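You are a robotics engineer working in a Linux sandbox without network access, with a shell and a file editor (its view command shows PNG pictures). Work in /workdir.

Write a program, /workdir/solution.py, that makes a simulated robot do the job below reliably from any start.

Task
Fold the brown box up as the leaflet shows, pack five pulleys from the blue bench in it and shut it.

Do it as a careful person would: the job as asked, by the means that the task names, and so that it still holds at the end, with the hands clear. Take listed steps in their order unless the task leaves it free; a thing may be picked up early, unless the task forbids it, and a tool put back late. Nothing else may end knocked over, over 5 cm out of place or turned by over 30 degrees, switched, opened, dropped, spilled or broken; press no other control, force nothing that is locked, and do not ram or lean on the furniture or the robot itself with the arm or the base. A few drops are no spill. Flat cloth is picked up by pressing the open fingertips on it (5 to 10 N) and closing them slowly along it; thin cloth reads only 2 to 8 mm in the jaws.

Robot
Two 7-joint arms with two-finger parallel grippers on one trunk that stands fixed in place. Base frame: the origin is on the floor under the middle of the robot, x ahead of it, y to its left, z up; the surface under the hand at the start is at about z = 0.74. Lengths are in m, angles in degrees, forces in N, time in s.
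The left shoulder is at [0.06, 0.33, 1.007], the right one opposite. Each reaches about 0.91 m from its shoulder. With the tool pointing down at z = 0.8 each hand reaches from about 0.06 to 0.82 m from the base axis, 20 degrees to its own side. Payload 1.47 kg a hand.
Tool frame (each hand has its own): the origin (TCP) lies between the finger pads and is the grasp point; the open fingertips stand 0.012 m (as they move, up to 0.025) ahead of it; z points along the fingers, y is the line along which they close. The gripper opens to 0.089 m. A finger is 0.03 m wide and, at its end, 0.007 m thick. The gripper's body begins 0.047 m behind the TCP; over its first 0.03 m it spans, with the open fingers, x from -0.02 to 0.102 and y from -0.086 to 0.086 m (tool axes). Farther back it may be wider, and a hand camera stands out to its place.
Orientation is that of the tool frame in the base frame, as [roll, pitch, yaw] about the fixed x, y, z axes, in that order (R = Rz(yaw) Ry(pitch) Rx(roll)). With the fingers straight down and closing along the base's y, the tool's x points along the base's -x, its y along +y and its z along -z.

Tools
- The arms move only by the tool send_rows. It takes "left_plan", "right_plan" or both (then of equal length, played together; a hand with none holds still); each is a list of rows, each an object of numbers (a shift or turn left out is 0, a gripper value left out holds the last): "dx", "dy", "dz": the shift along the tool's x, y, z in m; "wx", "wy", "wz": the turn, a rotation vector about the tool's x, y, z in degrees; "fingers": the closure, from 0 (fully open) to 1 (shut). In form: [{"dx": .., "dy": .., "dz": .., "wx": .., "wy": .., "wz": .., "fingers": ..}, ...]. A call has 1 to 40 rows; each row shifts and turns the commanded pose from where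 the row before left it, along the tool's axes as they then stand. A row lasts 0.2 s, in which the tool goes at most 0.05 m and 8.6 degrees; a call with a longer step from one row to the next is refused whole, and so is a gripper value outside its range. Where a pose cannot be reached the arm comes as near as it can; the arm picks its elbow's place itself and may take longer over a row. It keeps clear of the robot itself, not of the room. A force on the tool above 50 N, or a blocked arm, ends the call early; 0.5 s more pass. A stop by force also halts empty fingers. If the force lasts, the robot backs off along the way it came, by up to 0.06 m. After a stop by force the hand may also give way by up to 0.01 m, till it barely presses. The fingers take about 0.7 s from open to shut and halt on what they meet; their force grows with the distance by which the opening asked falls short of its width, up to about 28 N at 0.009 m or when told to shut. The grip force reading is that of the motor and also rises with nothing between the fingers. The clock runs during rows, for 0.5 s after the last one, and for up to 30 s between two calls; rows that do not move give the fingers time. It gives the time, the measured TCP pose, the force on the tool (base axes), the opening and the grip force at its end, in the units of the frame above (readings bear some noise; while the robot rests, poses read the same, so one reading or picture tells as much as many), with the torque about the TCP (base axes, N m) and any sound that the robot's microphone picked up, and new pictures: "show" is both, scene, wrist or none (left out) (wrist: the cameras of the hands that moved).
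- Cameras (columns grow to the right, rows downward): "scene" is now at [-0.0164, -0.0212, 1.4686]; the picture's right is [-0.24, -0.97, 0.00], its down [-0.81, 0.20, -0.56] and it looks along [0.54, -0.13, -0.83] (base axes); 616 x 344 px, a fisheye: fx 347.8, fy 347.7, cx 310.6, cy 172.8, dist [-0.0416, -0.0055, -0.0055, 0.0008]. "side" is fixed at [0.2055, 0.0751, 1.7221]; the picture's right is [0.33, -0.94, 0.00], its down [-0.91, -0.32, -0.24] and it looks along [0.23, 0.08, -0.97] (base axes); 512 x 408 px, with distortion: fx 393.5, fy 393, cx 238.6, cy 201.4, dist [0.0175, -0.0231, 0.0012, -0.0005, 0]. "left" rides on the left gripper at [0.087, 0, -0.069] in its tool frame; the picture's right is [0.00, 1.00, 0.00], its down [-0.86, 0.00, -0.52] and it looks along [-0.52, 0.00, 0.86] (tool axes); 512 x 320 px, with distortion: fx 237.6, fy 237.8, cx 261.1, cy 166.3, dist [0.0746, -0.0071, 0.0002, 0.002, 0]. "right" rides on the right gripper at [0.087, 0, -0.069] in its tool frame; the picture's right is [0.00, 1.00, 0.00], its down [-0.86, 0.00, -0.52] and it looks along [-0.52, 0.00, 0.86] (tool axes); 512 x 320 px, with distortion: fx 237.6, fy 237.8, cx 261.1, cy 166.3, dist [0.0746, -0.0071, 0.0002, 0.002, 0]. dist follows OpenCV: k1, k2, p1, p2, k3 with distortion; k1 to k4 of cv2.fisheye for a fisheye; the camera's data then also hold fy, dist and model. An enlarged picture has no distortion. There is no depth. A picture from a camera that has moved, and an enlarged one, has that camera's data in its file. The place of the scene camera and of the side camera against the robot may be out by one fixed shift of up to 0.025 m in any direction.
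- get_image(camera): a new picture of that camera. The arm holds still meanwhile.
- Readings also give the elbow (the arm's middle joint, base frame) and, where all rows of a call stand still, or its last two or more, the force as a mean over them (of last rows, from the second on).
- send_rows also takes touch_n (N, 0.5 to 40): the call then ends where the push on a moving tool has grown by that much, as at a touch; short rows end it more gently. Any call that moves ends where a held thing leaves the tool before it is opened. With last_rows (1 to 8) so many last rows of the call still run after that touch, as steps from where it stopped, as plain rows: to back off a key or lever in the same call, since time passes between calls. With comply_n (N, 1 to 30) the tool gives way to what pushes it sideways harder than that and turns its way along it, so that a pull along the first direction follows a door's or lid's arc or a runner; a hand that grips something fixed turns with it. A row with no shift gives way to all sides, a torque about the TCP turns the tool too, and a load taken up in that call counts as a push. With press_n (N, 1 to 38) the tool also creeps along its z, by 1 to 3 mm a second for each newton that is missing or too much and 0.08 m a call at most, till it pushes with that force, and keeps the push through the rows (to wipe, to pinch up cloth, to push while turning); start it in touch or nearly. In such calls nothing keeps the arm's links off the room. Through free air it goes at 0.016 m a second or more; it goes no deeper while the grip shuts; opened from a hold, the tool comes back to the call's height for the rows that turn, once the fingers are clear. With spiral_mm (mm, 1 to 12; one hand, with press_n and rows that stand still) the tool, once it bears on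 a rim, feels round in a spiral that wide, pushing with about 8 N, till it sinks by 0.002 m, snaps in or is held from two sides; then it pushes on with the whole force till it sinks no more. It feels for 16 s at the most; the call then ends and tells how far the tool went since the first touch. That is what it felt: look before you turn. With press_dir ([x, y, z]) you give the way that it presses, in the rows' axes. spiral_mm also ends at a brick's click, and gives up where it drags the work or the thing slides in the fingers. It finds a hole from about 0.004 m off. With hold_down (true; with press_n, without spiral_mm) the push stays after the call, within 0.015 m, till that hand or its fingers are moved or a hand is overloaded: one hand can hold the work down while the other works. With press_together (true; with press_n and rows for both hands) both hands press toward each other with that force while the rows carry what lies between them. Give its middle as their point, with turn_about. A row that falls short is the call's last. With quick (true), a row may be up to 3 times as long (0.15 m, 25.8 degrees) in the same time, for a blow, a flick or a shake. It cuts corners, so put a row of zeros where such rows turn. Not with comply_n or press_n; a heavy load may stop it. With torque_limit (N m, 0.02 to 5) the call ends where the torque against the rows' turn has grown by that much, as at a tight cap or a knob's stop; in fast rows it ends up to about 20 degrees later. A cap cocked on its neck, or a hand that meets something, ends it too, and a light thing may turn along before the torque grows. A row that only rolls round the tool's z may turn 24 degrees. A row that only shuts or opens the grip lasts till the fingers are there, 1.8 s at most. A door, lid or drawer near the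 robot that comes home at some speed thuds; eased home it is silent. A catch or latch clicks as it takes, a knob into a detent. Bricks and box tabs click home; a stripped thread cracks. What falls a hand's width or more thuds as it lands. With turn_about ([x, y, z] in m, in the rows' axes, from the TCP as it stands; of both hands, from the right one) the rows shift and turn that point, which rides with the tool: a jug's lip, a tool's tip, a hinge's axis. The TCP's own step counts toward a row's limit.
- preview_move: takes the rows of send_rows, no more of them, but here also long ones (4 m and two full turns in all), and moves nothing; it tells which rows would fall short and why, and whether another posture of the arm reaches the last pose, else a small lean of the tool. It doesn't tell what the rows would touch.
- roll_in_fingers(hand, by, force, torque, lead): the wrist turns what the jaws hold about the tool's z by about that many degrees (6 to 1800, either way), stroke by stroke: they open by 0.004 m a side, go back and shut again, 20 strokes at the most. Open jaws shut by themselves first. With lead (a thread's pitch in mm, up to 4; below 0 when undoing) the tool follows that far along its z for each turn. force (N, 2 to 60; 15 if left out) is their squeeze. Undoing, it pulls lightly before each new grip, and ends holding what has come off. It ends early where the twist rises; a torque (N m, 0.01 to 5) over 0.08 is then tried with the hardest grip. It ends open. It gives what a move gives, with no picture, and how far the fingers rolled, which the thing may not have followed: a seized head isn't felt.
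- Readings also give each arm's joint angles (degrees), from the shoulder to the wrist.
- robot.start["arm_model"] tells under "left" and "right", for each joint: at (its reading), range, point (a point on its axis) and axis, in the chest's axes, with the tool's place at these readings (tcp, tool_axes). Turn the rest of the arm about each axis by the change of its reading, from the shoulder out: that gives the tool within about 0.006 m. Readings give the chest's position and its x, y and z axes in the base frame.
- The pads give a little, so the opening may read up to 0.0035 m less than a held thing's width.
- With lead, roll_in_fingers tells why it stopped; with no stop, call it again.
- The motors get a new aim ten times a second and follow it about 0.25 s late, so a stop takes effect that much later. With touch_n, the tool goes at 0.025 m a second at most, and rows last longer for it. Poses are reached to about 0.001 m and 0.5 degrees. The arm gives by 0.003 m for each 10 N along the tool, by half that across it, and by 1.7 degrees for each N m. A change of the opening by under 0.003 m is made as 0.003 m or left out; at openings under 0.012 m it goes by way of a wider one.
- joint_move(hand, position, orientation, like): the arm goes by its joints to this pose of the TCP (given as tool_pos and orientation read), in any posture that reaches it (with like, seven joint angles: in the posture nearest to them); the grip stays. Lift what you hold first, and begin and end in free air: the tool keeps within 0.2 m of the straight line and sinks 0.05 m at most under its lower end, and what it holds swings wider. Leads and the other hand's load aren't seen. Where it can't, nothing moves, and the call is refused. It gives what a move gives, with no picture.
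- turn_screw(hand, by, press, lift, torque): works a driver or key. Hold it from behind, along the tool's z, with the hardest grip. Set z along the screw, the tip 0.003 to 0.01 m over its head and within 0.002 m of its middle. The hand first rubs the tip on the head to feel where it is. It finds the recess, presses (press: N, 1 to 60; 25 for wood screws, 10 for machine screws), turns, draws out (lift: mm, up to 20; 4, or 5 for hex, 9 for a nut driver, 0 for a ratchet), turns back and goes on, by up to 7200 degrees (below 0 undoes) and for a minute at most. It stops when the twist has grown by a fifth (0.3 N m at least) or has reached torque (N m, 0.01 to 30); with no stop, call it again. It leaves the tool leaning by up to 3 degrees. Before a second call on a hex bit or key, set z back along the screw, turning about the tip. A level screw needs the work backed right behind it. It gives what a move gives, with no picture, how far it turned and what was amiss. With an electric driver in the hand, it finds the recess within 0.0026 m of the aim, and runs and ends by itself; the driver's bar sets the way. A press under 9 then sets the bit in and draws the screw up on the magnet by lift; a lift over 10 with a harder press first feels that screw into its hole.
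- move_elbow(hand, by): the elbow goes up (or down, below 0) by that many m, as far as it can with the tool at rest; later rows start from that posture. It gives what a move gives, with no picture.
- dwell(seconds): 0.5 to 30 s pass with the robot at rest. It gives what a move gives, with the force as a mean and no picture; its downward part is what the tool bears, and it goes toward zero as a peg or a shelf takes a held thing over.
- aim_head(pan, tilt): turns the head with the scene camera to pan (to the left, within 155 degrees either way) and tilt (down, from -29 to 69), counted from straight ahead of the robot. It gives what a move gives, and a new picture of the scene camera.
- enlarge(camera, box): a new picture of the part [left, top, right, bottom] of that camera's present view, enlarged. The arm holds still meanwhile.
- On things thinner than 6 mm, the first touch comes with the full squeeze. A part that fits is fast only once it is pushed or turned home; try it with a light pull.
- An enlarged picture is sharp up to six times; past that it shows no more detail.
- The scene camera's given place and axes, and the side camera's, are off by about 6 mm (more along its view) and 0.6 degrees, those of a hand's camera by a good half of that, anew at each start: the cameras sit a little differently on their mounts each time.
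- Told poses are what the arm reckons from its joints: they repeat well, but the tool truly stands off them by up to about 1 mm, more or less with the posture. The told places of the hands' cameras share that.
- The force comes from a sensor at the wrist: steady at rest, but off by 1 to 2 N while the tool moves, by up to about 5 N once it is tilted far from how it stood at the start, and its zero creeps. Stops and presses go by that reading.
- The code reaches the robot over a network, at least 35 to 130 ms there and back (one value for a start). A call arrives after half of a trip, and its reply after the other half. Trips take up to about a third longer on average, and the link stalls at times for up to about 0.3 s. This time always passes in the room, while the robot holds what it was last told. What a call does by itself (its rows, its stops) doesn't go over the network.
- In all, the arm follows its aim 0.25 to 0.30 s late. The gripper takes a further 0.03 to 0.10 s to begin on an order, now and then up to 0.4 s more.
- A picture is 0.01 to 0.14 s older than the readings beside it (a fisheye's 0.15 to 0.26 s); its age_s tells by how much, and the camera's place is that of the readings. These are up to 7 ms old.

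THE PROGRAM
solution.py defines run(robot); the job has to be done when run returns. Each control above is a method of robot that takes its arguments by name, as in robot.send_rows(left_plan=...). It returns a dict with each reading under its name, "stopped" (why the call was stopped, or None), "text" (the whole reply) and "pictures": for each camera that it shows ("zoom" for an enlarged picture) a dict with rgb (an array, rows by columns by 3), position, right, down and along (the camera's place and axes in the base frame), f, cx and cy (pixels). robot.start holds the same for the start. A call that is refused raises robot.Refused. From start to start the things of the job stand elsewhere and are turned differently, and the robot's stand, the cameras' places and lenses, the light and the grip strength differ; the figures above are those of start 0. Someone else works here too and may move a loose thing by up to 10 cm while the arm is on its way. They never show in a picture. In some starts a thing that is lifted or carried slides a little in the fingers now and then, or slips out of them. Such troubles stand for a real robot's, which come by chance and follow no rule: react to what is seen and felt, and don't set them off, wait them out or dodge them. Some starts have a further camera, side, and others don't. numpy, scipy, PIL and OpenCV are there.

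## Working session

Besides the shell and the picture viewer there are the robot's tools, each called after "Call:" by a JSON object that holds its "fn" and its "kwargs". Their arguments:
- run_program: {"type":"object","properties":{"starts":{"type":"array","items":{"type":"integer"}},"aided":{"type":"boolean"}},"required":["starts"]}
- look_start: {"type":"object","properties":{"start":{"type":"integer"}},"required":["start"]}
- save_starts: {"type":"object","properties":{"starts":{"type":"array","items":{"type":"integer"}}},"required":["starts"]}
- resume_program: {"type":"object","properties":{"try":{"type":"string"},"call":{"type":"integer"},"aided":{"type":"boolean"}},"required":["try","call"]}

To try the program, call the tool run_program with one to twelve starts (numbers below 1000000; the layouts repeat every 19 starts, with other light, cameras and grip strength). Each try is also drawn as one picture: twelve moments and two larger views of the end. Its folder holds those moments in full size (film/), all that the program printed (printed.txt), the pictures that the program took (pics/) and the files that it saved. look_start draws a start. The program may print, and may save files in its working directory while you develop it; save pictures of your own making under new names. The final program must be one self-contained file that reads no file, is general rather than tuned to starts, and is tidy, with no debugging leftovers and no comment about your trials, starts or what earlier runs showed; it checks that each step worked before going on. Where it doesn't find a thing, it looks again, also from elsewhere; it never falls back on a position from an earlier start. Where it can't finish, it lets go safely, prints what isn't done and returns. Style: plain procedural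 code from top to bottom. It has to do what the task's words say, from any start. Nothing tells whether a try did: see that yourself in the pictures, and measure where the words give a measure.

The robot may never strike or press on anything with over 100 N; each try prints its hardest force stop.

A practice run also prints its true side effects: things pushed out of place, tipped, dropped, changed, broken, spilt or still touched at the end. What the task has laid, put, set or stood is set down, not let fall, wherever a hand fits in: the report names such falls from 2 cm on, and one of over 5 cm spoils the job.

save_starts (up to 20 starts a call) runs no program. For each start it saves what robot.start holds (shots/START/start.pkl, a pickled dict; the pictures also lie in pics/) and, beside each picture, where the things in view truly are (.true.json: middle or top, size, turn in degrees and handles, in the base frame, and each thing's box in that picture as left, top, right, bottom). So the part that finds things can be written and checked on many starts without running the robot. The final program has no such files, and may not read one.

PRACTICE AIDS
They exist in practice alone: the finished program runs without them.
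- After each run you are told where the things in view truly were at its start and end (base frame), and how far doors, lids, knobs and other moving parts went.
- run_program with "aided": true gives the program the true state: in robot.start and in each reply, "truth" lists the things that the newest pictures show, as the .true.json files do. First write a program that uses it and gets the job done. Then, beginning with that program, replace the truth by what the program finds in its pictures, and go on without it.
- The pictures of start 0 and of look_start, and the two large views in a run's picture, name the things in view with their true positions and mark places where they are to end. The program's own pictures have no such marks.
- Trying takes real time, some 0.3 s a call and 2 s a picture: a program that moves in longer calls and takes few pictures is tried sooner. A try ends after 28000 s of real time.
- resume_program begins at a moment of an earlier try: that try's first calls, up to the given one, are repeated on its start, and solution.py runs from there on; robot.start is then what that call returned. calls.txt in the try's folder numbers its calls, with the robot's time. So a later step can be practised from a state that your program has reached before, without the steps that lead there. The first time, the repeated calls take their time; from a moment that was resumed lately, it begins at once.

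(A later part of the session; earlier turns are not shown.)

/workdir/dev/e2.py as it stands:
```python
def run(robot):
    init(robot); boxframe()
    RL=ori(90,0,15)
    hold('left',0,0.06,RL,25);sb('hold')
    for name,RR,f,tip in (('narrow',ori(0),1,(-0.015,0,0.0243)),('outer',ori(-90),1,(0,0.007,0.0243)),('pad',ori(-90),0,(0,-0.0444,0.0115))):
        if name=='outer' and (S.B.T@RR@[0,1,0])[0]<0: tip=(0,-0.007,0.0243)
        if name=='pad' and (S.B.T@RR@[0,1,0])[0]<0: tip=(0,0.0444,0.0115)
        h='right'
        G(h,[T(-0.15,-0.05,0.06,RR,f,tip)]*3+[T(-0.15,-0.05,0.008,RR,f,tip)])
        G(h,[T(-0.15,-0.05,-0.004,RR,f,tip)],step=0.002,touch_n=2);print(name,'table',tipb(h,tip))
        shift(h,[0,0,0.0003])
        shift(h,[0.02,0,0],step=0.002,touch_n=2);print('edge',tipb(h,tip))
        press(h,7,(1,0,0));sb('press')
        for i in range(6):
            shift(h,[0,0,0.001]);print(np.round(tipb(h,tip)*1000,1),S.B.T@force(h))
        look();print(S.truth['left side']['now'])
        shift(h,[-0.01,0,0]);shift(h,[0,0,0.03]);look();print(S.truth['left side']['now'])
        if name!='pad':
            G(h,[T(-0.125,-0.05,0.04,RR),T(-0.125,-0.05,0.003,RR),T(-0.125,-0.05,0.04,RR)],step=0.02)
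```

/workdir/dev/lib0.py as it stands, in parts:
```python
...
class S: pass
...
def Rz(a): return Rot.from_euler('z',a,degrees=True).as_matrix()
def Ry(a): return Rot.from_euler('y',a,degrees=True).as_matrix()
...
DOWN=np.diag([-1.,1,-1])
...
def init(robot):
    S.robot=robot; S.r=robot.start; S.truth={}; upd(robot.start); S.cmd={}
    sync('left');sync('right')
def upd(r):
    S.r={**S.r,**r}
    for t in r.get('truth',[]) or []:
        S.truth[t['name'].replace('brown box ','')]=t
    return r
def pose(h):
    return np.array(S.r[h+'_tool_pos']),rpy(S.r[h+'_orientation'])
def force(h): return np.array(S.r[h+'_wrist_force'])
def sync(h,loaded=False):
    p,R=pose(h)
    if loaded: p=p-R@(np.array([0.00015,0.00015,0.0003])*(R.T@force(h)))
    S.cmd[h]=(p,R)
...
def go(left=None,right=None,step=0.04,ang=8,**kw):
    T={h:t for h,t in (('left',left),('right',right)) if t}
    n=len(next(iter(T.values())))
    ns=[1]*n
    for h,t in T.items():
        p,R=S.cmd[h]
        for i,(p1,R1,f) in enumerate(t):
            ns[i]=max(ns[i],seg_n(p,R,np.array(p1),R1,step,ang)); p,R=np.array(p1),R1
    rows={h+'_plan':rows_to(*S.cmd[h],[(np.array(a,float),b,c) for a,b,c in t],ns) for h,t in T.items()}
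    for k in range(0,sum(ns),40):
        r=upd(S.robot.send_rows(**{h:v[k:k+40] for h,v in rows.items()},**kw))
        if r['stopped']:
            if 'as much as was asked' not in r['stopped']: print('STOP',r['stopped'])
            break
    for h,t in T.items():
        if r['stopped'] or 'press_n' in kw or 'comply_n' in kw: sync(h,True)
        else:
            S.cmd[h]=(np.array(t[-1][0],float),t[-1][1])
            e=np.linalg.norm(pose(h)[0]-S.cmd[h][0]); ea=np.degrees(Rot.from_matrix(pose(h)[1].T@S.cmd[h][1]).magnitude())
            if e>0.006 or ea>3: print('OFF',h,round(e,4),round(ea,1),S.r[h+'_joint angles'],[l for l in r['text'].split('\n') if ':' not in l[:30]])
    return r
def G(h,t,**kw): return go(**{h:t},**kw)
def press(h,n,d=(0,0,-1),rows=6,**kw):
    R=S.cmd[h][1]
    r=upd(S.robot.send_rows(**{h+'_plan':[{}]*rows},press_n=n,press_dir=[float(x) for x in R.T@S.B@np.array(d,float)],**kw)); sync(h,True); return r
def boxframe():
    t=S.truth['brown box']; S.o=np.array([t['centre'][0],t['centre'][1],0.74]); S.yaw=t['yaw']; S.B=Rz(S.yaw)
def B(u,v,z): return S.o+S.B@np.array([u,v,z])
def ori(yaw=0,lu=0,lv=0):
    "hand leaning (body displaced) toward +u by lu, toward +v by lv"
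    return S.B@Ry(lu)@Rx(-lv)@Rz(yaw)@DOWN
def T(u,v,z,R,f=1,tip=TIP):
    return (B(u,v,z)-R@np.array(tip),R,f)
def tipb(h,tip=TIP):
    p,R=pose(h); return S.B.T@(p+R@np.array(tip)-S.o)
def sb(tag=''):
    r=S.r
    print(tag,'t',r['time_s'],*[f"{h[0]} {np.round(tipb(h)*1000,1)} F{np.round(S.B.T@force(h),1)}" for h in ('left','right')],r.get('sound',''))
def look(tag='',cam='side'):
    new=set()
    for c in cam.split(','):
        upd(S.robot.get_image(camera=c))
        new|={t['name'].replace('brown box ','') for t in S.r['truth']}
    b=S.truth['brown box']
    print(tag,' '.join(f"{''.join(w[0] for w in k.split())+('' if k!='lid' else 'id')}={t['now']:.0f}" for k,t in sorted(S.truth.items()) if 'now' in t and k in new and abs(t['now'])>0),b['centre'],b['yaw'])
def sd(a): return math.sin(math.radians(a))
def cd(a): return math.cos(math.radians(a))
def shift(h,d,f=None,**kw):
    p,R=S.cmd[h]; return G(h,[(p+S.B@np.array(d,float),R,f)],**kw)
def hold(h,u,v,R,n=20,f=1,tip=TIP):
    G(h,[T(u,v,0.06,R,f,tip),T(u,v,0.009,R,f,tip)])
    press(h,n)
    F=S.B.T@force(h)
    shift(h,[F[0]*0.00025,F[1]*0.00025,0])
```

Call:
{"fn": "run_program", "kwargs": {"starts": [0], "aided": true}}

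```text
start 0: the program ran to its end; ended at 61 s after 50 calls; force stops 0; side effects: parts box is still touched; picture: runs/007_start0/film.png
truly, at the start (base frame, m): brown box middle [0.485, 0.201, 0.741], turned 1.0 degrees; pulley middle [0.38, -0.144, 0.749], turned -88.0 degrees; brown box inside top [0.485, 0.203, 0.743], turned 1.0 degrees; pulley middle [0.361, -0.007, 0.749], turned -87.0 degrees; pulley middle [0.502, -0.148, 0.749], turned -13.0 degrees; pulley middle [0.45, -0.025, 0.749], turned -40.0 degrees; pulley middle [0.542, -0.063, 0.749], turned 5.0 degrees; brown box left side middle [0.369, 0.2, 0.741], turned to 0.0 degrees (shut 90.0, open 0.0); brown box inner wall middle [0.487, 0.026, 0.741], turned to 0.0 degrees (shut 90.0, open 0.0); brown box left front ear middle [0.371, 0.077, 0.741], turned to -0.0 degrees (shut 90.0, open 0.0); brown box front wall middle [0.486, 0.081, 0.741], turned to -0.0 degrees (shut 90.0, open 0.0); brown box left back ear middle [0.368, 0.32, 0.741], turned to 0.0 degrees (shut 90.0, open 0.0); brown box back wall middle [0.483, 0.322, 0.741], turned to -0.0 degrees (shut 90.0, open 0.0); brown box wall top middle [0.487, 0.053, 0.741], turned to -0.0 degrees (shut 90.0, open 0.0); brown box right side middle [0.601, 0.203, 0.741], turned to 0.0 degrees (shut 90.0, open 0.0); brown box right front ear middle [0.602, 0.08, 0.741], turned to -0.0 degrees (shut 90.0, open 0.0)
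truly, at the end (base frame, m): brown box middle [0.509, 0.205, 0.741], turned 4.0 degrees; pulley middle [0.38, -0.144, 0.749], turned -88.0 degrees; brown box inside top [0.509, 0.207, 0.743], turned 4.0 degrees; pulley middle [0.361, -0.007, 0.749], turned -87.0 degrees; pulley middle [0.502, -0.148, 0.749], turned -13.0 degrees; pulley middle [0.45, -0.025, 0.749], turned -40.0 degrees; pulley middle [0.542, -0.063, 0.749], turned 5.0 degrees; brown box back wall middle [0.501, 0.326, 0.742], turned to 0.0 degrees (shut 90.0, open 0.0); brown box left side middle [0.394, 0.197, 0.742], turned to 0.0 degrees (shut 90.0, open 0.0); brown box left front ear middle [0.403, 0.075, 0.742], turned to 0.0 degrees (shut 90.0, open 0.0); brown box left back ear middle [0.386, 0.317, 0.742], turned to 0.0 degrees (shut 90.0, open 0.0); brown box front wall middle [0.518, 0.085, 0.742], turned to 0.0 degrees (shut 90.0, open 0.0); brown box right back ear middle [0.616, 0.333, 0.742], turned to 0.0 degrees (shut 90.0, open 0.0); brown box wall top middle [0.52, 0.057, 0.742], turned to -0.0 degrees (shut 90.0, open 0.0); brown box right side middle [0.625, 0.213, 0.742], turned to 0.0 degrees (shut 90.0, open 0.0); brown box inner wall middle [0.522, 0.03, 0.742], turned to -0.0 degrees (shut 90.0, open 0.0)
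truly, parts that move: brown box left side turns from 90 (shut) to 0 (open) degrees: 0 at the start, 0 to 0 on the way, 0 at the end; brown box inner wall turns from 90 (shut) to 0 (open) degrees: 0 at the start, 0 to 0 on the way, -0 at the end; brown box left front ear turns from 90 (shut) to 0 (open) degrees: -0 at the start, -0 to -0 on the way, 0 at the end; brown box front wall turns from 90 (shut) to 0 (open) degrees: -0 at the start, -0 to -0 on the way, 0 at the end; brown box left back ear turns from 90 (shut) to 0 (open) degrees: 0 at the start, 0 to 0 on the way, 0 at the end; brown box back wall turns from 90 (shut) to 0 (open) degrees: -0 at the start, -0 to -0 on the way, 0 at the end; brown box wall top turns from 90 (shut) to 0 (open) degrees: -0 at the start, -0 to -0 on the way, -0 at the end; brown box right side turns from 90 (shut) to 0 (open) degrees: 0 at the start, 0 to 0 on the way, 0 at the end
OFF left 0.0073 0.5 [53.1, 21.7, -48.9, 135.2, 52.0, 40.5, -125.9] ["left joints allow a turn about the tool's z of: [50.0, -310.0]"]
hold t 6.2 l [ 0.4 60.7  6.2] F[-4.   0.7 21.3] r [ -44.8 -322.7  233. ] F[ 0.1 -0.  -0.1] 
narrow table [-0.1508 -0.0505 -0.    ]
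edge [-0.1362 -0.0505  0.0001]
press t 16.4 l [ 1.  60.9  7. ] F[-0.2 -0.1 -0.2] r [-132.5  -50.8    0.3] F[0.2 0.1 0. ] 
[-117.8  -49.7    1.4] [0.1017 0.0982 0.    ]
[-117.6  -49.8    2.3] [ 0.1035  0.1982 -0.1   ]
[-117.7  -50.7    3.5] [ 0.3017  0.0947 -0.1   ]
[-117.8  -49.9    4.4] [ 0.1    -0.0017  0.    ]
[-117.8  -49.8    5.3] [ 0.2017  0.0965 -0.3   ]
[-117.7  -49.7    6.4] [0.0017 0.1    0.    ]
  [0.504, 0.205, 0.742] 4.0
0.0
  [0.504, 0.205, 0.742] 4.0
0.0
outer table [-0.1505 -0.0493 -0.0001]
edge [-0.1299 -0.0498  0.0002]
press t 36.2 l [ 1.  60.9  7.1] F[-0.4 -0.3 -0.3] r [-118.3  -48.2    1.9] F[-1.3  0.4  2.3] 
[-111.2  -48.4    1.9] [-0.0738  1.5015  2.2   ]
[-111.2  -49.2    2.1] [-0.0843  0.9016  1.1   ]
[-111.3  -49.6    2.8] [0.0017 0.1    0.    ]
[-111.3  -49.5    4.2] [ 0.   0.  -0.1]
[-111.4  -49.5    5.2] [0.1017 0.0982 0.    ]
[-111.5  -49.3    6.1] [ 0.1    -0.0017 -0.2   ]
  [0.509, 0.205, 0.742] 4.0
-0.0
  [0.509, 0.205, 0.741] 4.0
-0.0
pad table [-0.1506 -0.0506  0.0034]
edge [-0.1308 -0.0507  0.004 ]
press t 53.3 l [ 1.  60.9  7. ] F[-0.3  0.1 -0.3] r [-67.2 -51.6  -9.1] F[ 0.   0.2 -0.2] 
[-111.4  -51.3    4.9] [ 0.2035  0.1965 -0.1   ]
[-111.3  -51.2    5.9] [ 0.2035  0.1965 -0.2   ]
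[-111.1  -51.3    7.1] [ 0.3034  0.1947 -0.3   ]
[-111.6  -51.3    8.1] [ 0.2035  0.1965 -0.3   ]
[-111.5  -51.2    9. ] [ 0.2017  0.0965 -0.2   ]
[-111.5  -51.2   10.2] [ 0.1    -0.0017 -0.2   ]
  [0.509, 0.205, 0.742] 4.0
0.0
  [0.509, 0.205, 0.741] 4.0
0.0
```

```bash
cd /workdir; python3 - <<'E'
s=open('dev/lib0.py').read()
s=s.replace("    shift(h,[F[0]*0.00025,F[1]*0.00025,0])\n","    shift(h,[F[0]*0.00035,F[1]*0.00035,0])\n    press(h,n,rows=2,hold_down=True)\n")
s=s.replace("if e>0.006 or ea>3:","if e>0.005+0.0004*np.linalg.norm(force(h)) or ea>3:")
open('dev/lib0.py','w').write(s)
E
cat dev/lib0.py dev/e2.py > solution.py
```

```text
(no output)
```

Call:
{"fn": "run_program", "kwargs": {"starts": [0], "aided": true}}

```text
start 0: the program ran to its end; ended at 61 s after 51 calls; force stops 0; side effects: parts box is still touched; picture: runs/008_start0/film.png
truly, at the start (base frame, m): brown box middle [0.485, 0.201, 0.741], turned 1.0 degrees; pulley middle [0.38, -0.144, 0.749], turned -88.0 degrees; brown box inside top [0.485, 0.203, 0.743], turned 1.0 degrees; pulley middle [0.361, -0.007, 0.749], turned -87.0 degrees; pulley middle [0.502, -0.148, 0.749], turned -13.0 degrees; pulley middle [0.45, -0.025, 0.749], turned -40.0 degrees; pulley middle [0.542, -0.063, 0.749], turned 5.0 degrees; brown box left side middle [0.369, 0.2, 0.741], turned to 0.0 degrees (shut 90.0, open 0.0); brown box inner wall middle [0.487, 0.026, 0.741], turned to 0.0 degrees (shut 90.0, open 0.0); brown box left front ear middle [0.371, 0.077, 0.741], turned to -0.0 degrees (shut 90.0, open 0.0); brown box front wall middle [0.486, 0.081, 0.741], turned to -0.0 degrees (shut 90.0, open 0.0); brown box left back ear middle [0.368, 0.32, 0.741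], turned to 0.0 degrees (shut 90.0, open 0.0); brown box back wall middle [0.483, 0.322, 0.741], turned to -0.0 degrees (shut 90.0, open 0.0); brown box wall top middle [0.487, 0.053, 0.741], turned to -0.0 degrees (shut 90.0, open 0.0); brown box right side middle [0.601, 0.203, 0.741], turned to 0.0 degrees (shut 90.0, open 0.0); brown box right front ear middle [0.602, 0.08, 0.741], turned to -0.0 degrees (shut 90.0, open 0.0)
truly, at the end (base frame, m): brown box middle [0.489, 0.202, 0.741], turned 1.0 degrees; pulley middle [0.38, -0.144, 0.749], turned -88.0 degrees; brown box inside top [0.489, 0.203, 0.743], turned 1.0 degrees; pulley middle [0.361, -0.007, 0.749], turned -87.0 degrees; pulley middle [0.502, -0.148, 0.749], turned -13.0 degrees; pulley middle [0.45, -0.025, 0.749], turned -40.0 degrees; pulley middle [0.542, -0.063, 0.749], turned 5.0 degrees; brown box back wall middle [0.486, 0.322, 0.741], turned to 0.0 degrees (shut 90.0, open 0.0); brown box left side middle [0.374, 0.199, 0.741], turned to 0.0 degrees (shut 90.0, open 0.0); brown box left front ear middle [0.377, 0.076, 0.742], turned to 0.0 degrees (shut 90.0, open 0.0); brown box front wall middle [0.492, 0.081, 0.742], turned to -0.0 degrees (shut 90.0, open 0.0); brown box left back ear middle [0.371, 0.319, 0.742], turned to 0.0 degrees (shut 90.0, open 0.0); brown box right back ear middle [0.601, 0.325, 0.742], turned to 0.0 degrees (shut 90.0, open 0.0); brown box right side middle [0.605, 0.205, 0.742], turned to 0.0 degrees (shut 90.0, open 0.0); brown box wall top middle [0.493, 0.053, 0.742], turned to -0.0 degrees (shut 90.0, open 0.0); brown box inner wall middle [0.494, 0.027, 0.742], turned to -0.0 degrees (shut 90.0, open 0.0)
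truly, parts that move: brown box left side turns from 90 (shut) to 0 (open) degrees: 0 at the start, 0 to 4.6 on the way, 0 at the end; brown box inner wall turns from 90 (shut) to 0 (open) degrees: 0 at the start, 0 to 0 on the way, -0 at the end; brown box left front ear turns from 90 (shut) to 0 (open) degrees: -0 at the start, -0 to -0 on the way, 0 at the end; brown box front wall turns from 90 (shut) to 0 (open) degrees: -0 at the start, -0 to -0 on the way, -0 at the end; brown box left back ear turns from 90 (shut) to 0 (open) degrees: 0 at the start, 0 to 0 on the way, 0 at the end; brown box back wall turns from 90 (shut) to 0 (open) degrees: -0 at the start, -0 to -0 on the way, 0 at the end; brown box wall top turns from 90 (shut) to 0 (open) degrees: -0 at the start, -0 to -0 on the way, -0 at the end; brown box right side turns from 90 (shut) to 0 (open) degrees: 0 at the start, 0 to 0 on the way, 0 at the end
hold t 7.3 l [ 0.3 60.7  6.2] F[-4.2  0.3 25.7] r [ -44.8 -322.7  233.1] F[-0.  -0.1  0. ] 
narrow table [-0.1508 -0.0503 -0.0003]
edge [-0.1402 -0.0503 -0.    ]
press t 17.1 l [ 1.1 60.7  6.3] F[-2.3  0.2 24.3] r [-153.1  -50.2    0.3] F[-6.2 -1.1  2. ] 
[-137.9  -50.1    0.2] [-5.4009 -0.0057 -0.2   ]
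[-137.7  -50.3    0.6] [-4.9045 -0.2144 -0.7   ]
[-137.   -50.3    1. ] [-4.8062 -0.3162 -0.9   ]
[-136.4  -50.5    2.4] [-4.0011 -0.0302 -0.9   ]
[-136.3  -50.5    2.3] [-4.5255 -1.4212 -0.9   ]
[-136.4  -50.8    3.9] [-3.9994  0.0698 -1.5   ]
 ls=4 [0.488, 0.201, 0.741] 1.0
4.5
 ls=1 [0.488, 0.201, 0.741] 1.0
1.0
outer table [-0.1456 -0.0507 -0.    ]
edge [-0.1359 -0.0503  0.0003]
press t 36.6 l [ 2.1 60.8  6.4] F[-1.2  0.  23.9] r [-142.1  -50.6   -0.2] F[-6.  -0.8  1.7] 
[-134.9  -50.7   -0.2] [-6.1305 -1.6933  0.7   ]
[-134.7  -50.8    0.1] [-5.7218 -1.2003 -0.8   ]
[-134.5  -50.8    1.3] [-5.6201 -1.1021 -1.    ]
[-134.1  -50.6    2.3] [-4.4185 -1.023  -1.    ]
[-134.1  -50.8    3.1] [-4.2151 -0.8266 -1.6   ]
[-133.7  -51.1    3.7] [-4.2133 -0.7266 -1.8   ]
 ls=5 [0.489, 0.202, 0.741] 1.0
4.6
 ls=1 [0.489, 0.202, 0.741] 1.0
0.7
pad table [-0.1458 -0.0496  0.0025]
edge [-0.1342 -0.0495  0.0034]
press t 53.9 l [ 2.7 60.9  6.2] F[-0.9  0.8 25.7] r [-75.1 -50.   -9. ] F[-0.8  0.4  1.5] 
[-119.7  -50.4    3.7] [0.3069 0.3947 0.4   ]
[-120.1  -49.7    4.5] [ 0.2035  0.1965 -0.1   ]
[-119.2  -50.     6.1] [ 0.0035  0.2    -0.1   ]
[-119.9  -50.     6.1] [ 0.0052  0.3    -0.1   ]
[-120.1  -50.3    7.5] [ 0.2035  0.1965 -0.2   ]
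[-120.4  -50.1    8.9] [ 0.2017  0.0965 -0.3   ]
  [0.489, 0.202, 0.741] 1.0
0.0
  [0.489, 0.202, 0.741] 1.0
0.0
```

```bash
cd /workdir; cat >> dev/lib0.py <<'E'
def arc(a,L,pen=0.0,grab=0.010):
    "outward distance from hinge and height of the finger's leading lower corner for a flap at angle a"
    if a<=90:
        depth=min(grab,0.0015+a/30*grab*0.5) if a<30 else min(grab,0.0015+a/60*grab)
        return L*cd(a)+0.0015*sd(a)-pen, 0.0015+L*sd(a)-depth
    l=L-grab
    return l*cd(a)+0.0015*sd(a),0.0015+l*sd(a)-0.0015*cd(a)
E
cat > dev/e2.py <<'E'
def run(robot):
    init(robot); boxframe()
    RL=ori(90,0,15)
    hold('left',0,0.06,RL,25);sb('hold')
    RR,f,tip=ori(0),1,(-0.015,0,0.0243)
    h='right'
    G(h,[T(-0.15,-0.05,0.06,RR,f,tip)]*3+[T(-0.15,-0.05,0.008,RR,f,tip)])
    G(h,[T(-0.15,-0.05,-0.004,RR,f,tip)],step=0.002,touch_n=2)
    shift(h,[0,0,0.0003])
    shift(h,[0.02,0,0],step=0.002,touch_n=2);print('edge',tipb(h,tip))
    uh=tipb(h,tip)[0]+0.049
    def P(a,pen=0):
        r,z=arc(a,0.049,pen); return T(uh-r,-0.05,z,RR,f,tip)
    def rep(a):
        t=tipb(h,tip);F=S.B.T@force(h); print(a,np.round(t*1000,1),np.round(F,1),end=' ')
    G(h,[P(0,0.004)]*2);rep(0)
    G(h,[P(a,0.004) for a in (3,6,9,12)]);rep(12);look()
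    G(h,[P(a,0.003) for a in (15,20)]);rep(20);look()
    G(h,[P(a,0.002) for a in (25,30)]);rep(30);look()
    a0=30
    for amax in (45,90,120,150,175):
        for a in list(range(a0+15,amax,15))+[amax]:
            G(h,[P(a-7),P(a)]);rep(a);print()
        look('held')
        G(h,[P(a) for a in range(amax-10,15,-10)]);look('released')
        if amax in (90,150): upd(robot.dwell(seconds=20));look('later')
        a0=amax-60 if amax>90 else 15
        G(h,[P(a) for a in range(20,a0+1,10)] or [P(20)])
E
cat dev/lib0.py dev/e2.py > solution.py
```

```text
(no output)
```

Call:
{"fn": "run_program", "kwargs": {"starts": [0], "aided": true}}

```text
start 0: the program ran to its end; ended at 111 s after 64 calls; force stops 0; side effects: parts box is still touched; picture: runs/009_start0/film.png
truly, at the start (base frame, m): brown box middle [0.485, 0.201, 0.741], turned 1.0 degrees; pulley middle [0.38, -0.144, 0.749], turned -88.0 degrees; brown box inside top [0.485, 0.203, 0.743], turned 1.0 degrees; pulley middle [0.361, -0.007, 0.749], turned -87.0 degrees; pulley middle [0.502, -0.148, 0.749], turned -13.0 degrees; pulley middle [0.45, -0.025, 0.749], turned -40.0 degrees; pulley middle [0.542, -0.063, 0.749], turned 5.0 degrees; brown box left side middle [0.369, 0.2, 0.741], turned to 0.0 degrees (shut 90.0, open 0.0); brown box inner wall middle [0.487, 0.026, 0.741], turned to 0.0 degrees (shut 90.0, open 0.0); brown box left front ear middle [0.371, 0.077, 0.741], turned to -0.0 degrees (shut 90.0, open 0.0); brown box front wall middle [0.486, 0.081, 0.741], turned to -0.0 degrees (shut 90.0, open 0.0); brown box left back ear middle [0.368, 0.32, 0.741], turned to 0.0 degrees (shut 90.0, open 0.0); brown box back wall middle [0.483, 0.322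, 0.741], turned to -0.0 degrees (shut 90.0, open 0.0); brown box wall top middle [0.487, 0.053, 0.741], turned to -0.0 degrees (shut 90.0, open 0.0); brown box right side middle [0.601, 0.203, 0.741], turned to 0.0 degrees (shut 90.0, open 0.0); brown box right front ear middle [0.602, 0.08, 0.741], turned to -0.0 degrees (shut 90.0, open 0.0)
truly, at the end (base frame, m): brown box middle [0.487, 0.201, 0.741], turned 1.0 degrees; pulley middle [0.38, -0.144, 0.749], turned -88.0 degrees; brown box inside top [0.487, 0.203, 0.743], turned 1.0 degrees; pulley middle [0.361, -0.007, 0.749], turned -87.0 degrees; pulley middle [0.502, -0.148, 0.749], turned -13.0 degrees; pulley middle [0.45, -0.025, 0.749], turned -40.0 degrees; pulley middle [0.542, -0.063, 0.749], turned 5.0 degrees; brown box back wall middle [0.486, 0.322, 0.741], turned to 0.0 degrees (shut 90.0, open 0.0); brown box left side middle [0.371, 0.2, 0.742], turned to 1.1 degrees (shut 90.0, open 0.0); brown box left front ear middle [0.372, 0.078, 0.742], turned to -0.0 degrees (shut 90.0, open 0.0); brown box left back ear middle [0.37, 0.32, 0.742], turned to 0.0 degrees (shut 90.0, open 0.0); brown box right back ear middle [0.601, 0.322, 0.742], turned to 0.0 degrees (shut 90.0, open 0.0); brown box front wall middle [0.488, 0.08, 0.741], turned to -0.0 degrees (shut 90.0, open 0.0); brown box right side middle [0.603, 0.202, 0.742], turned to 0.0 degrees (shut 90.0, open 0.0); brown box wall top middle [0.488, 0.053, 0.741], turned to -0.0 degrees (shut 90.0, open 0.0); brown box inner wall middle [0.488, 0.026, 0.741], turned to 0.0 degrees (shut 90.0, open 0.0)
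truly, parts that move: brown box left side turns from 90 (shut) to 0 (open) degrees: 0 at the start, 0 to 1.2 on the way, 1.1 at the end; brown box inner wall turns from 90 (shut) to 0 (open) degrees: 0 at the start, 0 to 0 on the way, 0 at the end; brown box left front ear turns from 90 (shut) to 0 (open) degrees: -0 at the start, -0 to -0 on the way, -0 at the end; brown box front wall turns from 90 (shut) to 0 (open) degrees: -0 at the start, -0 to -0 on the way, -0 at the end; brown box left back ear turns from 90 (shut) to 0 (open) degrees: 0 at the start, 0 to 0 on the way, 0 at the end; brown box back wall turns from 90 (shut) to 0 (open) degrees: -0 at the start, -0 to -0 on the way, 0 at the end; brown box wall top turns from 90 (shut) to 0 (open) degrees: -0 at the start, -0 to -0 on the way, -0 at the end; brown box right side turns from 90 (shut) to 0 (open) degrees: 0 at the start, 0 to 0 on the way, 0 at the end
hold t 7.3 l [ 0.3 60.7  6.2] F[-4.2  0.3 25.7] r [ -44.8 -322.7  233.1] F[-0.  -0.1  0. ] 
edge [-0.1402 -0.0503 -0.    ]
0 [-138.7  -49.7    0.5] [-3.1  0.3  0.8] 12 [-134.9  -50.1    8.4] [0.2 0.2 0.2]  ls=1 [0.486, 0.201, 0.741] 1.0
20 [-134.1  -49.4   13.6] [ 0.   0.  -0.1]  ls=1 [0.486, 0.201, 0.741] 1.0
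30 [-132.2  -50.    19.6] [ 0.1  0.2 -0.1]  ls=1 [0.486, 0.201, 0.741] 1.0
45 [-126.8  -50.5   27.1] [ 0.1  0.2 -0.1] 
held ls=1 [0.486, 0.201, 0.741] 1.0
released ls=1 [0.486, 0.201, 0.741] 1.0
30 [-133.9  -50.    20. ] [-0.1  0.  -0.2] 
45 [-127.6  -50.3   27.7] [-0.1  0.  -0.2] 
60 [-116.9  -49.7   34. ] [ 0.1 -0.  -0.1] 
75 [-105.2  -50.7   38.7] [ 0.   0.  -0.2] 
90 [-92.9 -50.4  40.8] [-0.  -0.1  0.1] 
held ls=1 [0.486, 0.201, 0.741] 1.0
released ls=1 [0.486, 0.201, 0.741] 1.0
later ls=1 [0.487, 0.201, 0.741] 1.0
30 [-134.1  -49.6   20.3] [ 0.2  0.1 -0.3] 
45 [-126.5  -50.4   28. ] [ 0.1  0.3 -0.3] 
60 [-117.1  -50.2   34.2] [ 0.2  0.2 -0.2] 
75 [-105.   -49.8   39.2] [0.1 0.2 0.3] 
90 [-92.1 -49.9  41.2] [-0.1  0.3 -0.2] 
105 [-82.2 -50.4  39.8] [ 0.2  0.2 -0.1] 
120 [-72.9 -50.4  35.9] [ 0.1  0.2 -0.2] 
held ls=1 [0.487, 0.201, 0.741] 1.0
released ls=1 [0.487, 0.201, 0.741] 1.0
75 [-105.5  -50.6   38.8] [ 0.2  0.2 -0.2] 
90 [-92.3 -50.2  40.5] [0.  0.1 0.2] 
105 [-82.2 -50.7  39.8] [ 0.2 -0.1  0.1] 
120 [-72.9 -50.1  35.7] [0.2 0.3 0.2] 
135 [-64.4 -50.1  29.9] [0.  0.2 0. ] 
150 [-57.8 -50.1  22.1] [ 0.1 -0.1 -0.1] 
held ls=1 [0.487, 0.201, 0.741] 1.0
released ls=1 [0.487, 0.201, 0.741] 1.0
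later ls=1 [0.487, 0.201, 0.741] 1.0
105 [-82.2 -50.2  39.7] [-0.1  0.  -0.1] 
120 [-73.1 -50.6  35.8] [0.2 0.1 0. ] 
135 [-64.6 -50.5  30. ] [-0.  -0.1 -0.3] 
150 [-58.1 -50.2  21.9] [ 0.   0.1 -0.3] 
165 [-53.8 -50.3  12.7] [ 0.   0.2 -0.1] 
175 [-52.4 -50.2   6. ] [0.  0.1 0.1] 
held ls=1 [0.487, 0.201, 0.741] 1.0
released ls=1 [0.487, 0.201, 0.741] 1.0
```

```bash
cd /workdir; cat > dev/e2.py <<'E'
def run(robot):
    init(robot); boxframe()
    RL=ori(90,0,15)
    hold('left',0,0.06,RL,28);sb('hold')
    RR,f,tip=ori(0),1,(-0.015,0,0.0243)
    h='right'
    G(h,[T(-0.15,-0.05,0.06,RR,f,tip)]*3+[T(-0.15,-0.05,0.008,RR,f,tip)])
    G(h,[T(-0.15,-0.05,-0.004,RR,f,tip)],step=0.002,touch_n=2)
    shift(h,[0.02,0,0],step=0.002,touch_n=2);print('edge',tipb(h,tip))
    uh=tipb(h,tip)[0]+0.049+0.002
    def P(a,pen=0):
        r,z=arc(a,0.049,pen); return T(uh-r,-0.05,z,RR,f,tip)
    def K(a,N=8,Tg=2):
        Fr=-N*cd(a)-Tg*sd(a);Fz=-N*sd(a)+Tg*cd(a)
        return T(uh-(0.049*cd(a)+0.0015*sd(a)+0.0009*Fr),-0.05,0.0015+0.049*sd(a)-0.0015*cd(a)+0.0002*Fz,RR,f,tip)
    def rep(a):
        t=tipb(h,tip);F=S.B.T@force(h); print(a,np.round(t*1000,1),np.round(F,1),end=' ')
    G(h,[K(0,8,0)]*2);rep(0)
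    for a in (6,12,18,24,30):
        G(h,[K(a-3),K(a)]);rep(a);look()
    shift(h,[-0.02,0,0]);look('released')
    G(h,[T(-0.155,-0.05,0.001,RR,f,tip)])
    G(h,[T(-0.135,-0.05,0.001,RR,f,tip)]);rep('again');look()
    a0=30
    for amax in (45,90,120,150,175):
        for a in list(range(a0+15,amax,15))+[amax]:
            G(h,[P(a-7),P(a)]);rep(a);print()
        look('held')
        if S.truth['left side']['now']<20: return
        G(h,[P(a) for a in range(amax-10,15,-10)]);look('released')
        if amax in (90,150): upd(robot.dwell(seconds=20));look('later')
        a0=amax-60 if amax>90 else 15
        G(h,[P(a) for a in range(20,a0+1,10)] or [P(20)])
E
cat dev/lib0.py dev/e2.py > solution.py
```

```text
(no output)
```

Call:
{"fn": "run_program", "kwargs": {"starts": [0], "aided": true}}

```text
start 0: the program ran to its end; ended at 27 s after 25 calls; force stops 0; side effects: parts box is still touched; picture: runs/010_start0/film.png
truly, at the start (base frame, m): brown box middle [0.485, 0.201, 0.741], turned 1.0 degrees; pulley middle [0.38, -0.144, 0.749], turned -88.0 degrees; brown box inside top [0.485, 0.203, 0.743], turned 1.0 degrees; pulley middle [0.361, -0.007, 0.749], turned -87.0 degrees; pulley middle [0.502, -0.148, 0.749], turned -13.0 degrees; pulley middle [0.45, -0.025, 0.749], turned -40.0 degrees; pulley middle [0.542, -0.063, 0.749], turned 5.0 degrees; brown box left side middle [0.369, 0.2, 0.741], turned to 0.0 degrees (shut 90.0, open 0.0); brown box inner wall middle [0.487, 0.026, 0.741], turned to 0.0 degrees (shut 90.0, open 0.0); brown box left front ear middle [0.371, 0.077, 0.741], turned to -0.0 degrees (shut 90.0, open 0.0); brown box front wall middle [0.486, 0.081, 0.741], turned to -0.0 degrees (shut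 90.0, open 0.0); brown box left back ear middle [0.368, 0.32, 0.741], turned to 0.0 degrees (shut 90.0, open 0.0); brown box back wall middle [0.483, 0.322, 0.741], turned to -0.0 degrees (shut 90.0, open 0.0); brown box wall top middle [0.487, 0.053, 0.741], turned to -0.0 degrees (shut 90.0, open 0.0); brown box right side middle [0.601, 0.203, 0.741], turned to 0.0 degrees (shut 90.0, open 0.0); brown box right front ear middle [0.602, 0.08, 0.741], turned to -0.0 degrees (shut 90.0, open 0.0)
truly, at the end (base frame, m): brown box middle [0.488, 0.202, 0.741], turned 1.0 degrees; pulley middle [0.38, -0.144, 0.749], turned -88.0 degrees; brown box inside top [0.488, 0.203, 0.743], turned 1.0 degrees; pulley middle [0.361, -0.007, 0.749], turned -87.0 degrees; pulley middle [0.502, -0.148, 0.749], turned -13.0 degrees; pulley middle [0.45, -0.025, 0.749], turned -40.0 degrees; pulley middle [0.542, -0.063, 0.749], turned 5.0 degrees; brown box back wall middle [0.486, 0.322, 0.742], turned to 0.0 degrees (shut 90.0, open 0.0); brown box left side middle [0.372, 0.199, 0.742], turned to 1.0 degrees (shut 90.0, open 0.0); brown box left front ear middle [0.375, 0.077, 0.742], turned to 0.0 degrees (shut 90.0, open 0.0); brown box left back ear middle [0.37, 0.32, 0.742], turned to 0.0 degrees (shut 90.0, open 0.0); brown box right back ear middle [0.601, 0.324, 0.742], turned to 0.0 degrees (shut 90.0, open 0.0); brown box right side middle [0.604, 0.204, 0.742], turned to 0.0 degrees (shut 90.0, open 0.0); brown box lid middle [0.484, 0.438, 0.742], turned to -0.0 degrees (shut 90.0, open 0.0); brown box front wall middle [0.49, 0.081, 0.742], turned to 0.0 degrees (shut 90.0, open 0.0); brown box wall top middle [0.491, 0.053, 0.742], turned to -0.0 degrees (shut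 90.0, open 0.0)
truly, parts that move: brown box left side turns from 90 (shut) to 0 (open) degrees: 0 at the start, 0 to 1.3 on the way, 1 at the end; brown box inner wall turns from 90 (shut) to 0 (open) degrees: 0 at the start, 0 to 0 on the way, 0 at the end; brown box left front ear turns from 90 (shut) to 0 (open) degrees: -0 at the start, -0 to -0 on the way, 0 at the end; brown box front wall turns from 90 (shut) to 0 (open) degrees: -0 at the start, -0 to -0 on the way, 0 at the end; brown box left back ear turns from 90 (shut) to 0 (open) degrees: 0 at the start, 0 to 0 on the way, 0 at the end; brown box back wall turns from 90 (shut) to 0 (open) degrees: -0 at the start, -0 to -0 on the way, 0 at the end; brown box wall top turns from 90 (shut) to 0 (open) degrees: -0 at the start, -0 to -0 on the way, -0 at the end; brown box right side turns from 90 (shut) to 0 (open) degrees: 0 at the start, 0 to 0 on the way, 0 at the end
hold t 7.3 l [ 0.6 60.7  6.2] F[-5.3  0.3 28.4] r [ -44.9 -322.8  233.1] F[-0.  -0.1  0. ] 
edge [-0.147  -0.0505  0.0001]
0 [-138.5  -49.7   -0.2] [-1.5  0.4  1.7] 6 [-136.8  -50.1    5.5] [ 0.   0.1 -0.1]  ls=1 [0.486, 0.201, 0.741] 1.0
12 [-136.5  -49.4   10. ] [ 0.   0.1 -0.1]  ls=1 [0.486, 0.201, 0.741] 1.0
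18 [-135.3  -49.5   14.8] [ 0.1 -0.1 -0.1]  ls=1 [0.486, 0.201, 0.741] 1.0
24 [-134.1  -49.4   20. ] [ 0.1 -0.  -0.2]  ls=1 [0.486, 0.201, 0.741] 1.0
30 [-131.9  -49.9   23. ] [ 0.1  0.3 -0.2]  ls=1 [0.487, 0.201, 0.741] 1.0
released ls=1 [0.487, 0.201, 0.741] 1.0
again [-136.6  -49.8   -0.1] [-4.2 -1.7  1.5]  ls=0 [0.488, 0.202, 0.741] 1.0
45 [-130.2  -49.3   27.2] [ 0.5  0.2 -0.2] 
held ls=1 [0.488, 0.202, 0.741] 1.0
```

```bash
cd /workdir; python3 - <<'E'
s=open('dev/e2.py').read()
s=s.replace("""    shift(h,[0.02,0,0],step=0.002,touch_n=2);print('edge',tipb(h,tip))
    uh=tipb(h,tip)[0]+0.049+0.002
""","""    shift(h,[0,0,0.0003])
    G(h,[T(-0.135,-0.05,tipb(h,tip)[2],RR,f,tip)],step=0.005)
    press(h,8,(1,0,0));print('edge',tipb(h,tip),force(h))
    uh=tipb(h,tip)[0]+0.049
    S.cmd[h]=(pose(h)[0]+S.B@np.array([0.0009*8,0,0]),RR)
""").replace("G(h,[K(0,8,0)]*2);rep(0)","rep(0)")
open('dev/e2.py','w').write(s)
E
cat dev/lib0.py dev/e2.py > solution.py
```

```text
(no output)
```

Call:
{"fn": "run_program", "kwargs": {"starts": [0], "aided": true}}

```text
start 0: the program ran to its end; ended at 27 s after 26 calls; force stops 0; side effects: parts box is still touched; picture: runs/011_start0/film.png
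truly, at the start (base frame, m): brown box middle [0.485, 0.201, 0.741], turned 1.0 degrees; pulley middle [0.38, -0.144, 0.749], turned -88.0 degrees; brown box inside top [0.485, 0.203, 0.743], turned 1.0 degrees; pulley middle [0.361, -0.007, 0.749], turned -87.0 degrees; pulley middle [0.502, -0.148, 0.749], turned -13.0 degrees; pulley middle [0.45, -0.025, 0.749], turned -40.0 degrees; pulley middle [0.542, -0.063, 0.749], turned 5.0 degrees; brown box left side middle [0.369, 0.2, 0.741], turned to 0.0 degrees (shut 90.0, open 0.0); brown box inner wall middle [0.487, 0.026, 0.741], turned to 0.0 degrees (shut 90.0, open 0.0); brown box left front ear middle [0.371, 0.077, 0.741], turned to -0.0 degrees (shut 90.0, open 0.0); brown box front wall middle [0.486, 0.081, 0.741], turned to -0.0 degrees (shut 90.0, open 0.0); brown box left back ear middle [0.368, 0.32, 0.741], turned to 0.0 degrees (shut 90.0, open 0.0); brown box back wall middle [0.483, 0.322, 0.741], turned to -0.0 degrees (shut 90.0, open 0.0); brown box wall top middle [0.487, 0.053, 0.741], turned to -0.0 degrees (shut 90.0, open 0.0); brown box right side middle [0.601, 0.203, 0.741], turned to 0.0 degrees (shut 90.0, open 0.0); brown box right front ear middle [0.602, 0.08, 0.741], turned to -0.0 degrees (shut 90.0, open 0.0)
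truly, at the end (base frame, m): brown box middle [0.488, 0.201, 0.741], turned 1.0 degrees; pulley middle [0.38, -0.144, 0.749], turned -88.0 degrees; brown box inside top [0.488, 0.203, 0.743], turned 1.0 degrees; pulley middle [0.361, -0.007, 0.749], turned -87.0 degrees; pulley middle [0.502, -0.148, 0.749], turned -13.0 degrees; pulley middle [0.45, -0.025, 0.749], turned -40.0 degrees; pulley middle [0.542, -0.063, 0.749], turned 5.0 degrees; brown box back wall middle [0.486, 0.322, 0.741], turned to 0.0 degrees (shut 90.0, open 0.0); brown box left side middle [0.373, 0.199, 0.742], turned to 0.6 degrees (shut 90.0, open 0.0); brown box left front ear middle [0.375, 0.077, 0.742], turned to 0.0 degrees (shut 90.0, open 0.0); brown box left back ear middle [0.37, 0.319, 0.742], turned to 0.0 degrees (shut 90.0, open 0.0); brown box right back ear middle [0.601, 0.324, 0.742], turned to 0.0 degrees (shut 90.0, open 0.0); brown box right side middle [0.604, 0.204, 0.742], turned to 0.0 degrees (shut 90.0, open 0.0); brown box front wall middle [0.491, 0.081, 0.742], turned to 0.0 degrees (shut 90.0, open 0.0); brown box lid middle [0.483, 0.438, 0.741], turned to -0.0 degrees (shut 90.0, open 0.0); brown box wall top middle [0.492, 0.053, 0.742], turned to -0.0 degrees (shut 90.0, open 0.0)
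truly, parts that move: brown box left side turns from 90 (shut) to 0 (open) degrees: 0 at the start, 0 to 4.1 on the way, 0.6 at the end; brown box inner wall turns from 90 (shut) to 0 (open) degrees: 0 at the start, 0 to 0 on the way, 0 at the end; brown box left front ear turns from 90 (shut) to 0 (open) degrees: -0 at the start, -0 to -0 on the way, 0 at the end; brown box front wall turns from 90 (shut) to 0 (open) degrees: -0 at the start, -0 to -0 on the way, 0 at the end; brown box left back ear turns from 90 (shut) to 0 (open) degrees: 0 at the start, 0 to 0 on the way, 0 at the end; brown box back wall turns from 90 (shut) to 0 (open) degrees: -0 at the start, -0 to -0 on the way, 0 at the end; brown box wall top turns from 90 (shut) to 0 (open) degrees: -0 at the start, -0 to -0 on the way, -0 at the end; brown box right side turns from 90 (shut) to 0 (open) degrees: 0 at the start, 0 to 0 on the way, 0 at the end
hold t 7.3 l [ 0.6 60.7  6.2] F[-5.3  0.3 28.4] r [ -44.9 -322.8  233.1] F[-0.  -0.1  0. ] 
edge [-0.1376 -0.0493 -0.0002] [-7.  -1.6  2.3]
0 [-137.6  -49.3   -0.2] [-7.  -1.5  2.3] 6 [-136.4  -50.4    3.2] [-4.4  0.2 -1.7]  ls=4 [0.488, 0.201, 0.741] 1.0
12 [-131.5  -50.8   10.5] [ 0.2 -0.  -0.3]  ls=1 [0.488, 0.201, 0.741] 1.0
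18 [-129.6  -50.8   15.5] [-0.1 -0.1 -0.2]  ls=1 [0.488, 0.201, 0.741] 1.0
24 [-128.1  -50.3   20. ] [ 0.3  0.2 -0.2]  ls=1 [0.488, 0.201, 0.741] 1.0
30 [-126.3  -50.    25.3] [0.1 0.1 0. ]  ls=1 [0.488, 0.201, 0.741] 1.0
released ls=1 [0.488, 0.201, 0.741] 1.0
again [-136.5  -50.9    1.1] [ 0.1 -0.   0.1]  ls=1 [0.488, 0.201, 0.741] 1.0
45 [-126.1  -49.9   28.1] [ 0.1  0.1 -0.1] 
held ls=1 [0.488, 0.201, 0.741] 1.0
```

```bash
cd /workdir; cat > dev/e2.py <<'E'
def run(robot):
    init(robot); boxframe()
    cam=np.array([0.087,0,-0.069])
    Rl=np.column_stack([[0,0,1],[-1,0,0],[0,-1,0]]).astype(float)
    Rl[:,1]=np.cross(Rl[:,2],Rl[:,0])
    Rl=Rl@Ry(31.1)
    go(left=[([0.35,0.35,1.1],DOWN,0)])
    go(left=[(np.array([0.4,0.15,0.985])-Rl@cam,Rl,0)],right=[([0.4,-0.05,1.0],DOWN,0.8)])
    for yaw in (0,45,90):
        go(right=[([0.4,-0.05,1.0],Rz(yaw)@DOWN,0.8)]*3)
        upd(robot.enlarge(camera='left',box=[219,136,304,196]))
    go(left=[([0.35,0.35,1.1],DOWN,0)],right=[([0.4,-0.2,1.0],DOWN,1)])
    sync('left');sync('right')
    RL=ori(90,0,15)
    hold('left',0,0.06,RL,28);sb('hold')
    h='right'
    RR=ori(0)
    G(h,[T(-0.06,-0.06,0.06,RR),T(-0.06,-0.06,0.005,RR)]);press(h,6)
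    for i in range(4):
        shift(h,[0.004,0,0],step=0.001,press_n=6);sb('drag')
    G(h,[T(-0.06,-0.06,0.06,RR)])
    for lean,N in ((-4,7),(-10,7)):
        RR=ori(-90,lean);f=0
        tip=(0,0.0444*(1 if (S.B.T@RR@[0,1,0])[0]<0 else -1),0.0115)
        def rep(a):
            t=tipb(h,tip);F=S.B.T@force(h); print(a,np.round(t*1000,1),np.round(F,1),end=' ')
        G(h,[T(-0.15,-0.05,0.06,RR,f,tip)]*3+[T(-0.15,-0.05,0.008,RR,f,tip)])
        G(h,[T(-0.15,-0.05,-0.004,RR,f,tip)],step=0.002,touch_n=2);rep('table')
        shift(h,[0,0,0.0002])
        G(h,[T(-0.136,-0.05,tipb(h,tip)[2],RR,f,tip)],step=0.005)
        press(h,N,(1,0,0));rep('edge');print()
        for i in range(8):
            shift(h,[0.0008,0,0.0015]);rep(i);print()
        look()
        shift(h,[-0.02,0,0]);look('released')
        G(h,[T(-0.16,-0.05,0.06,RR,f,tip)])
E
cat dev/lib0.py dev/e2.py > solution.py
```

```text
(no output)
```

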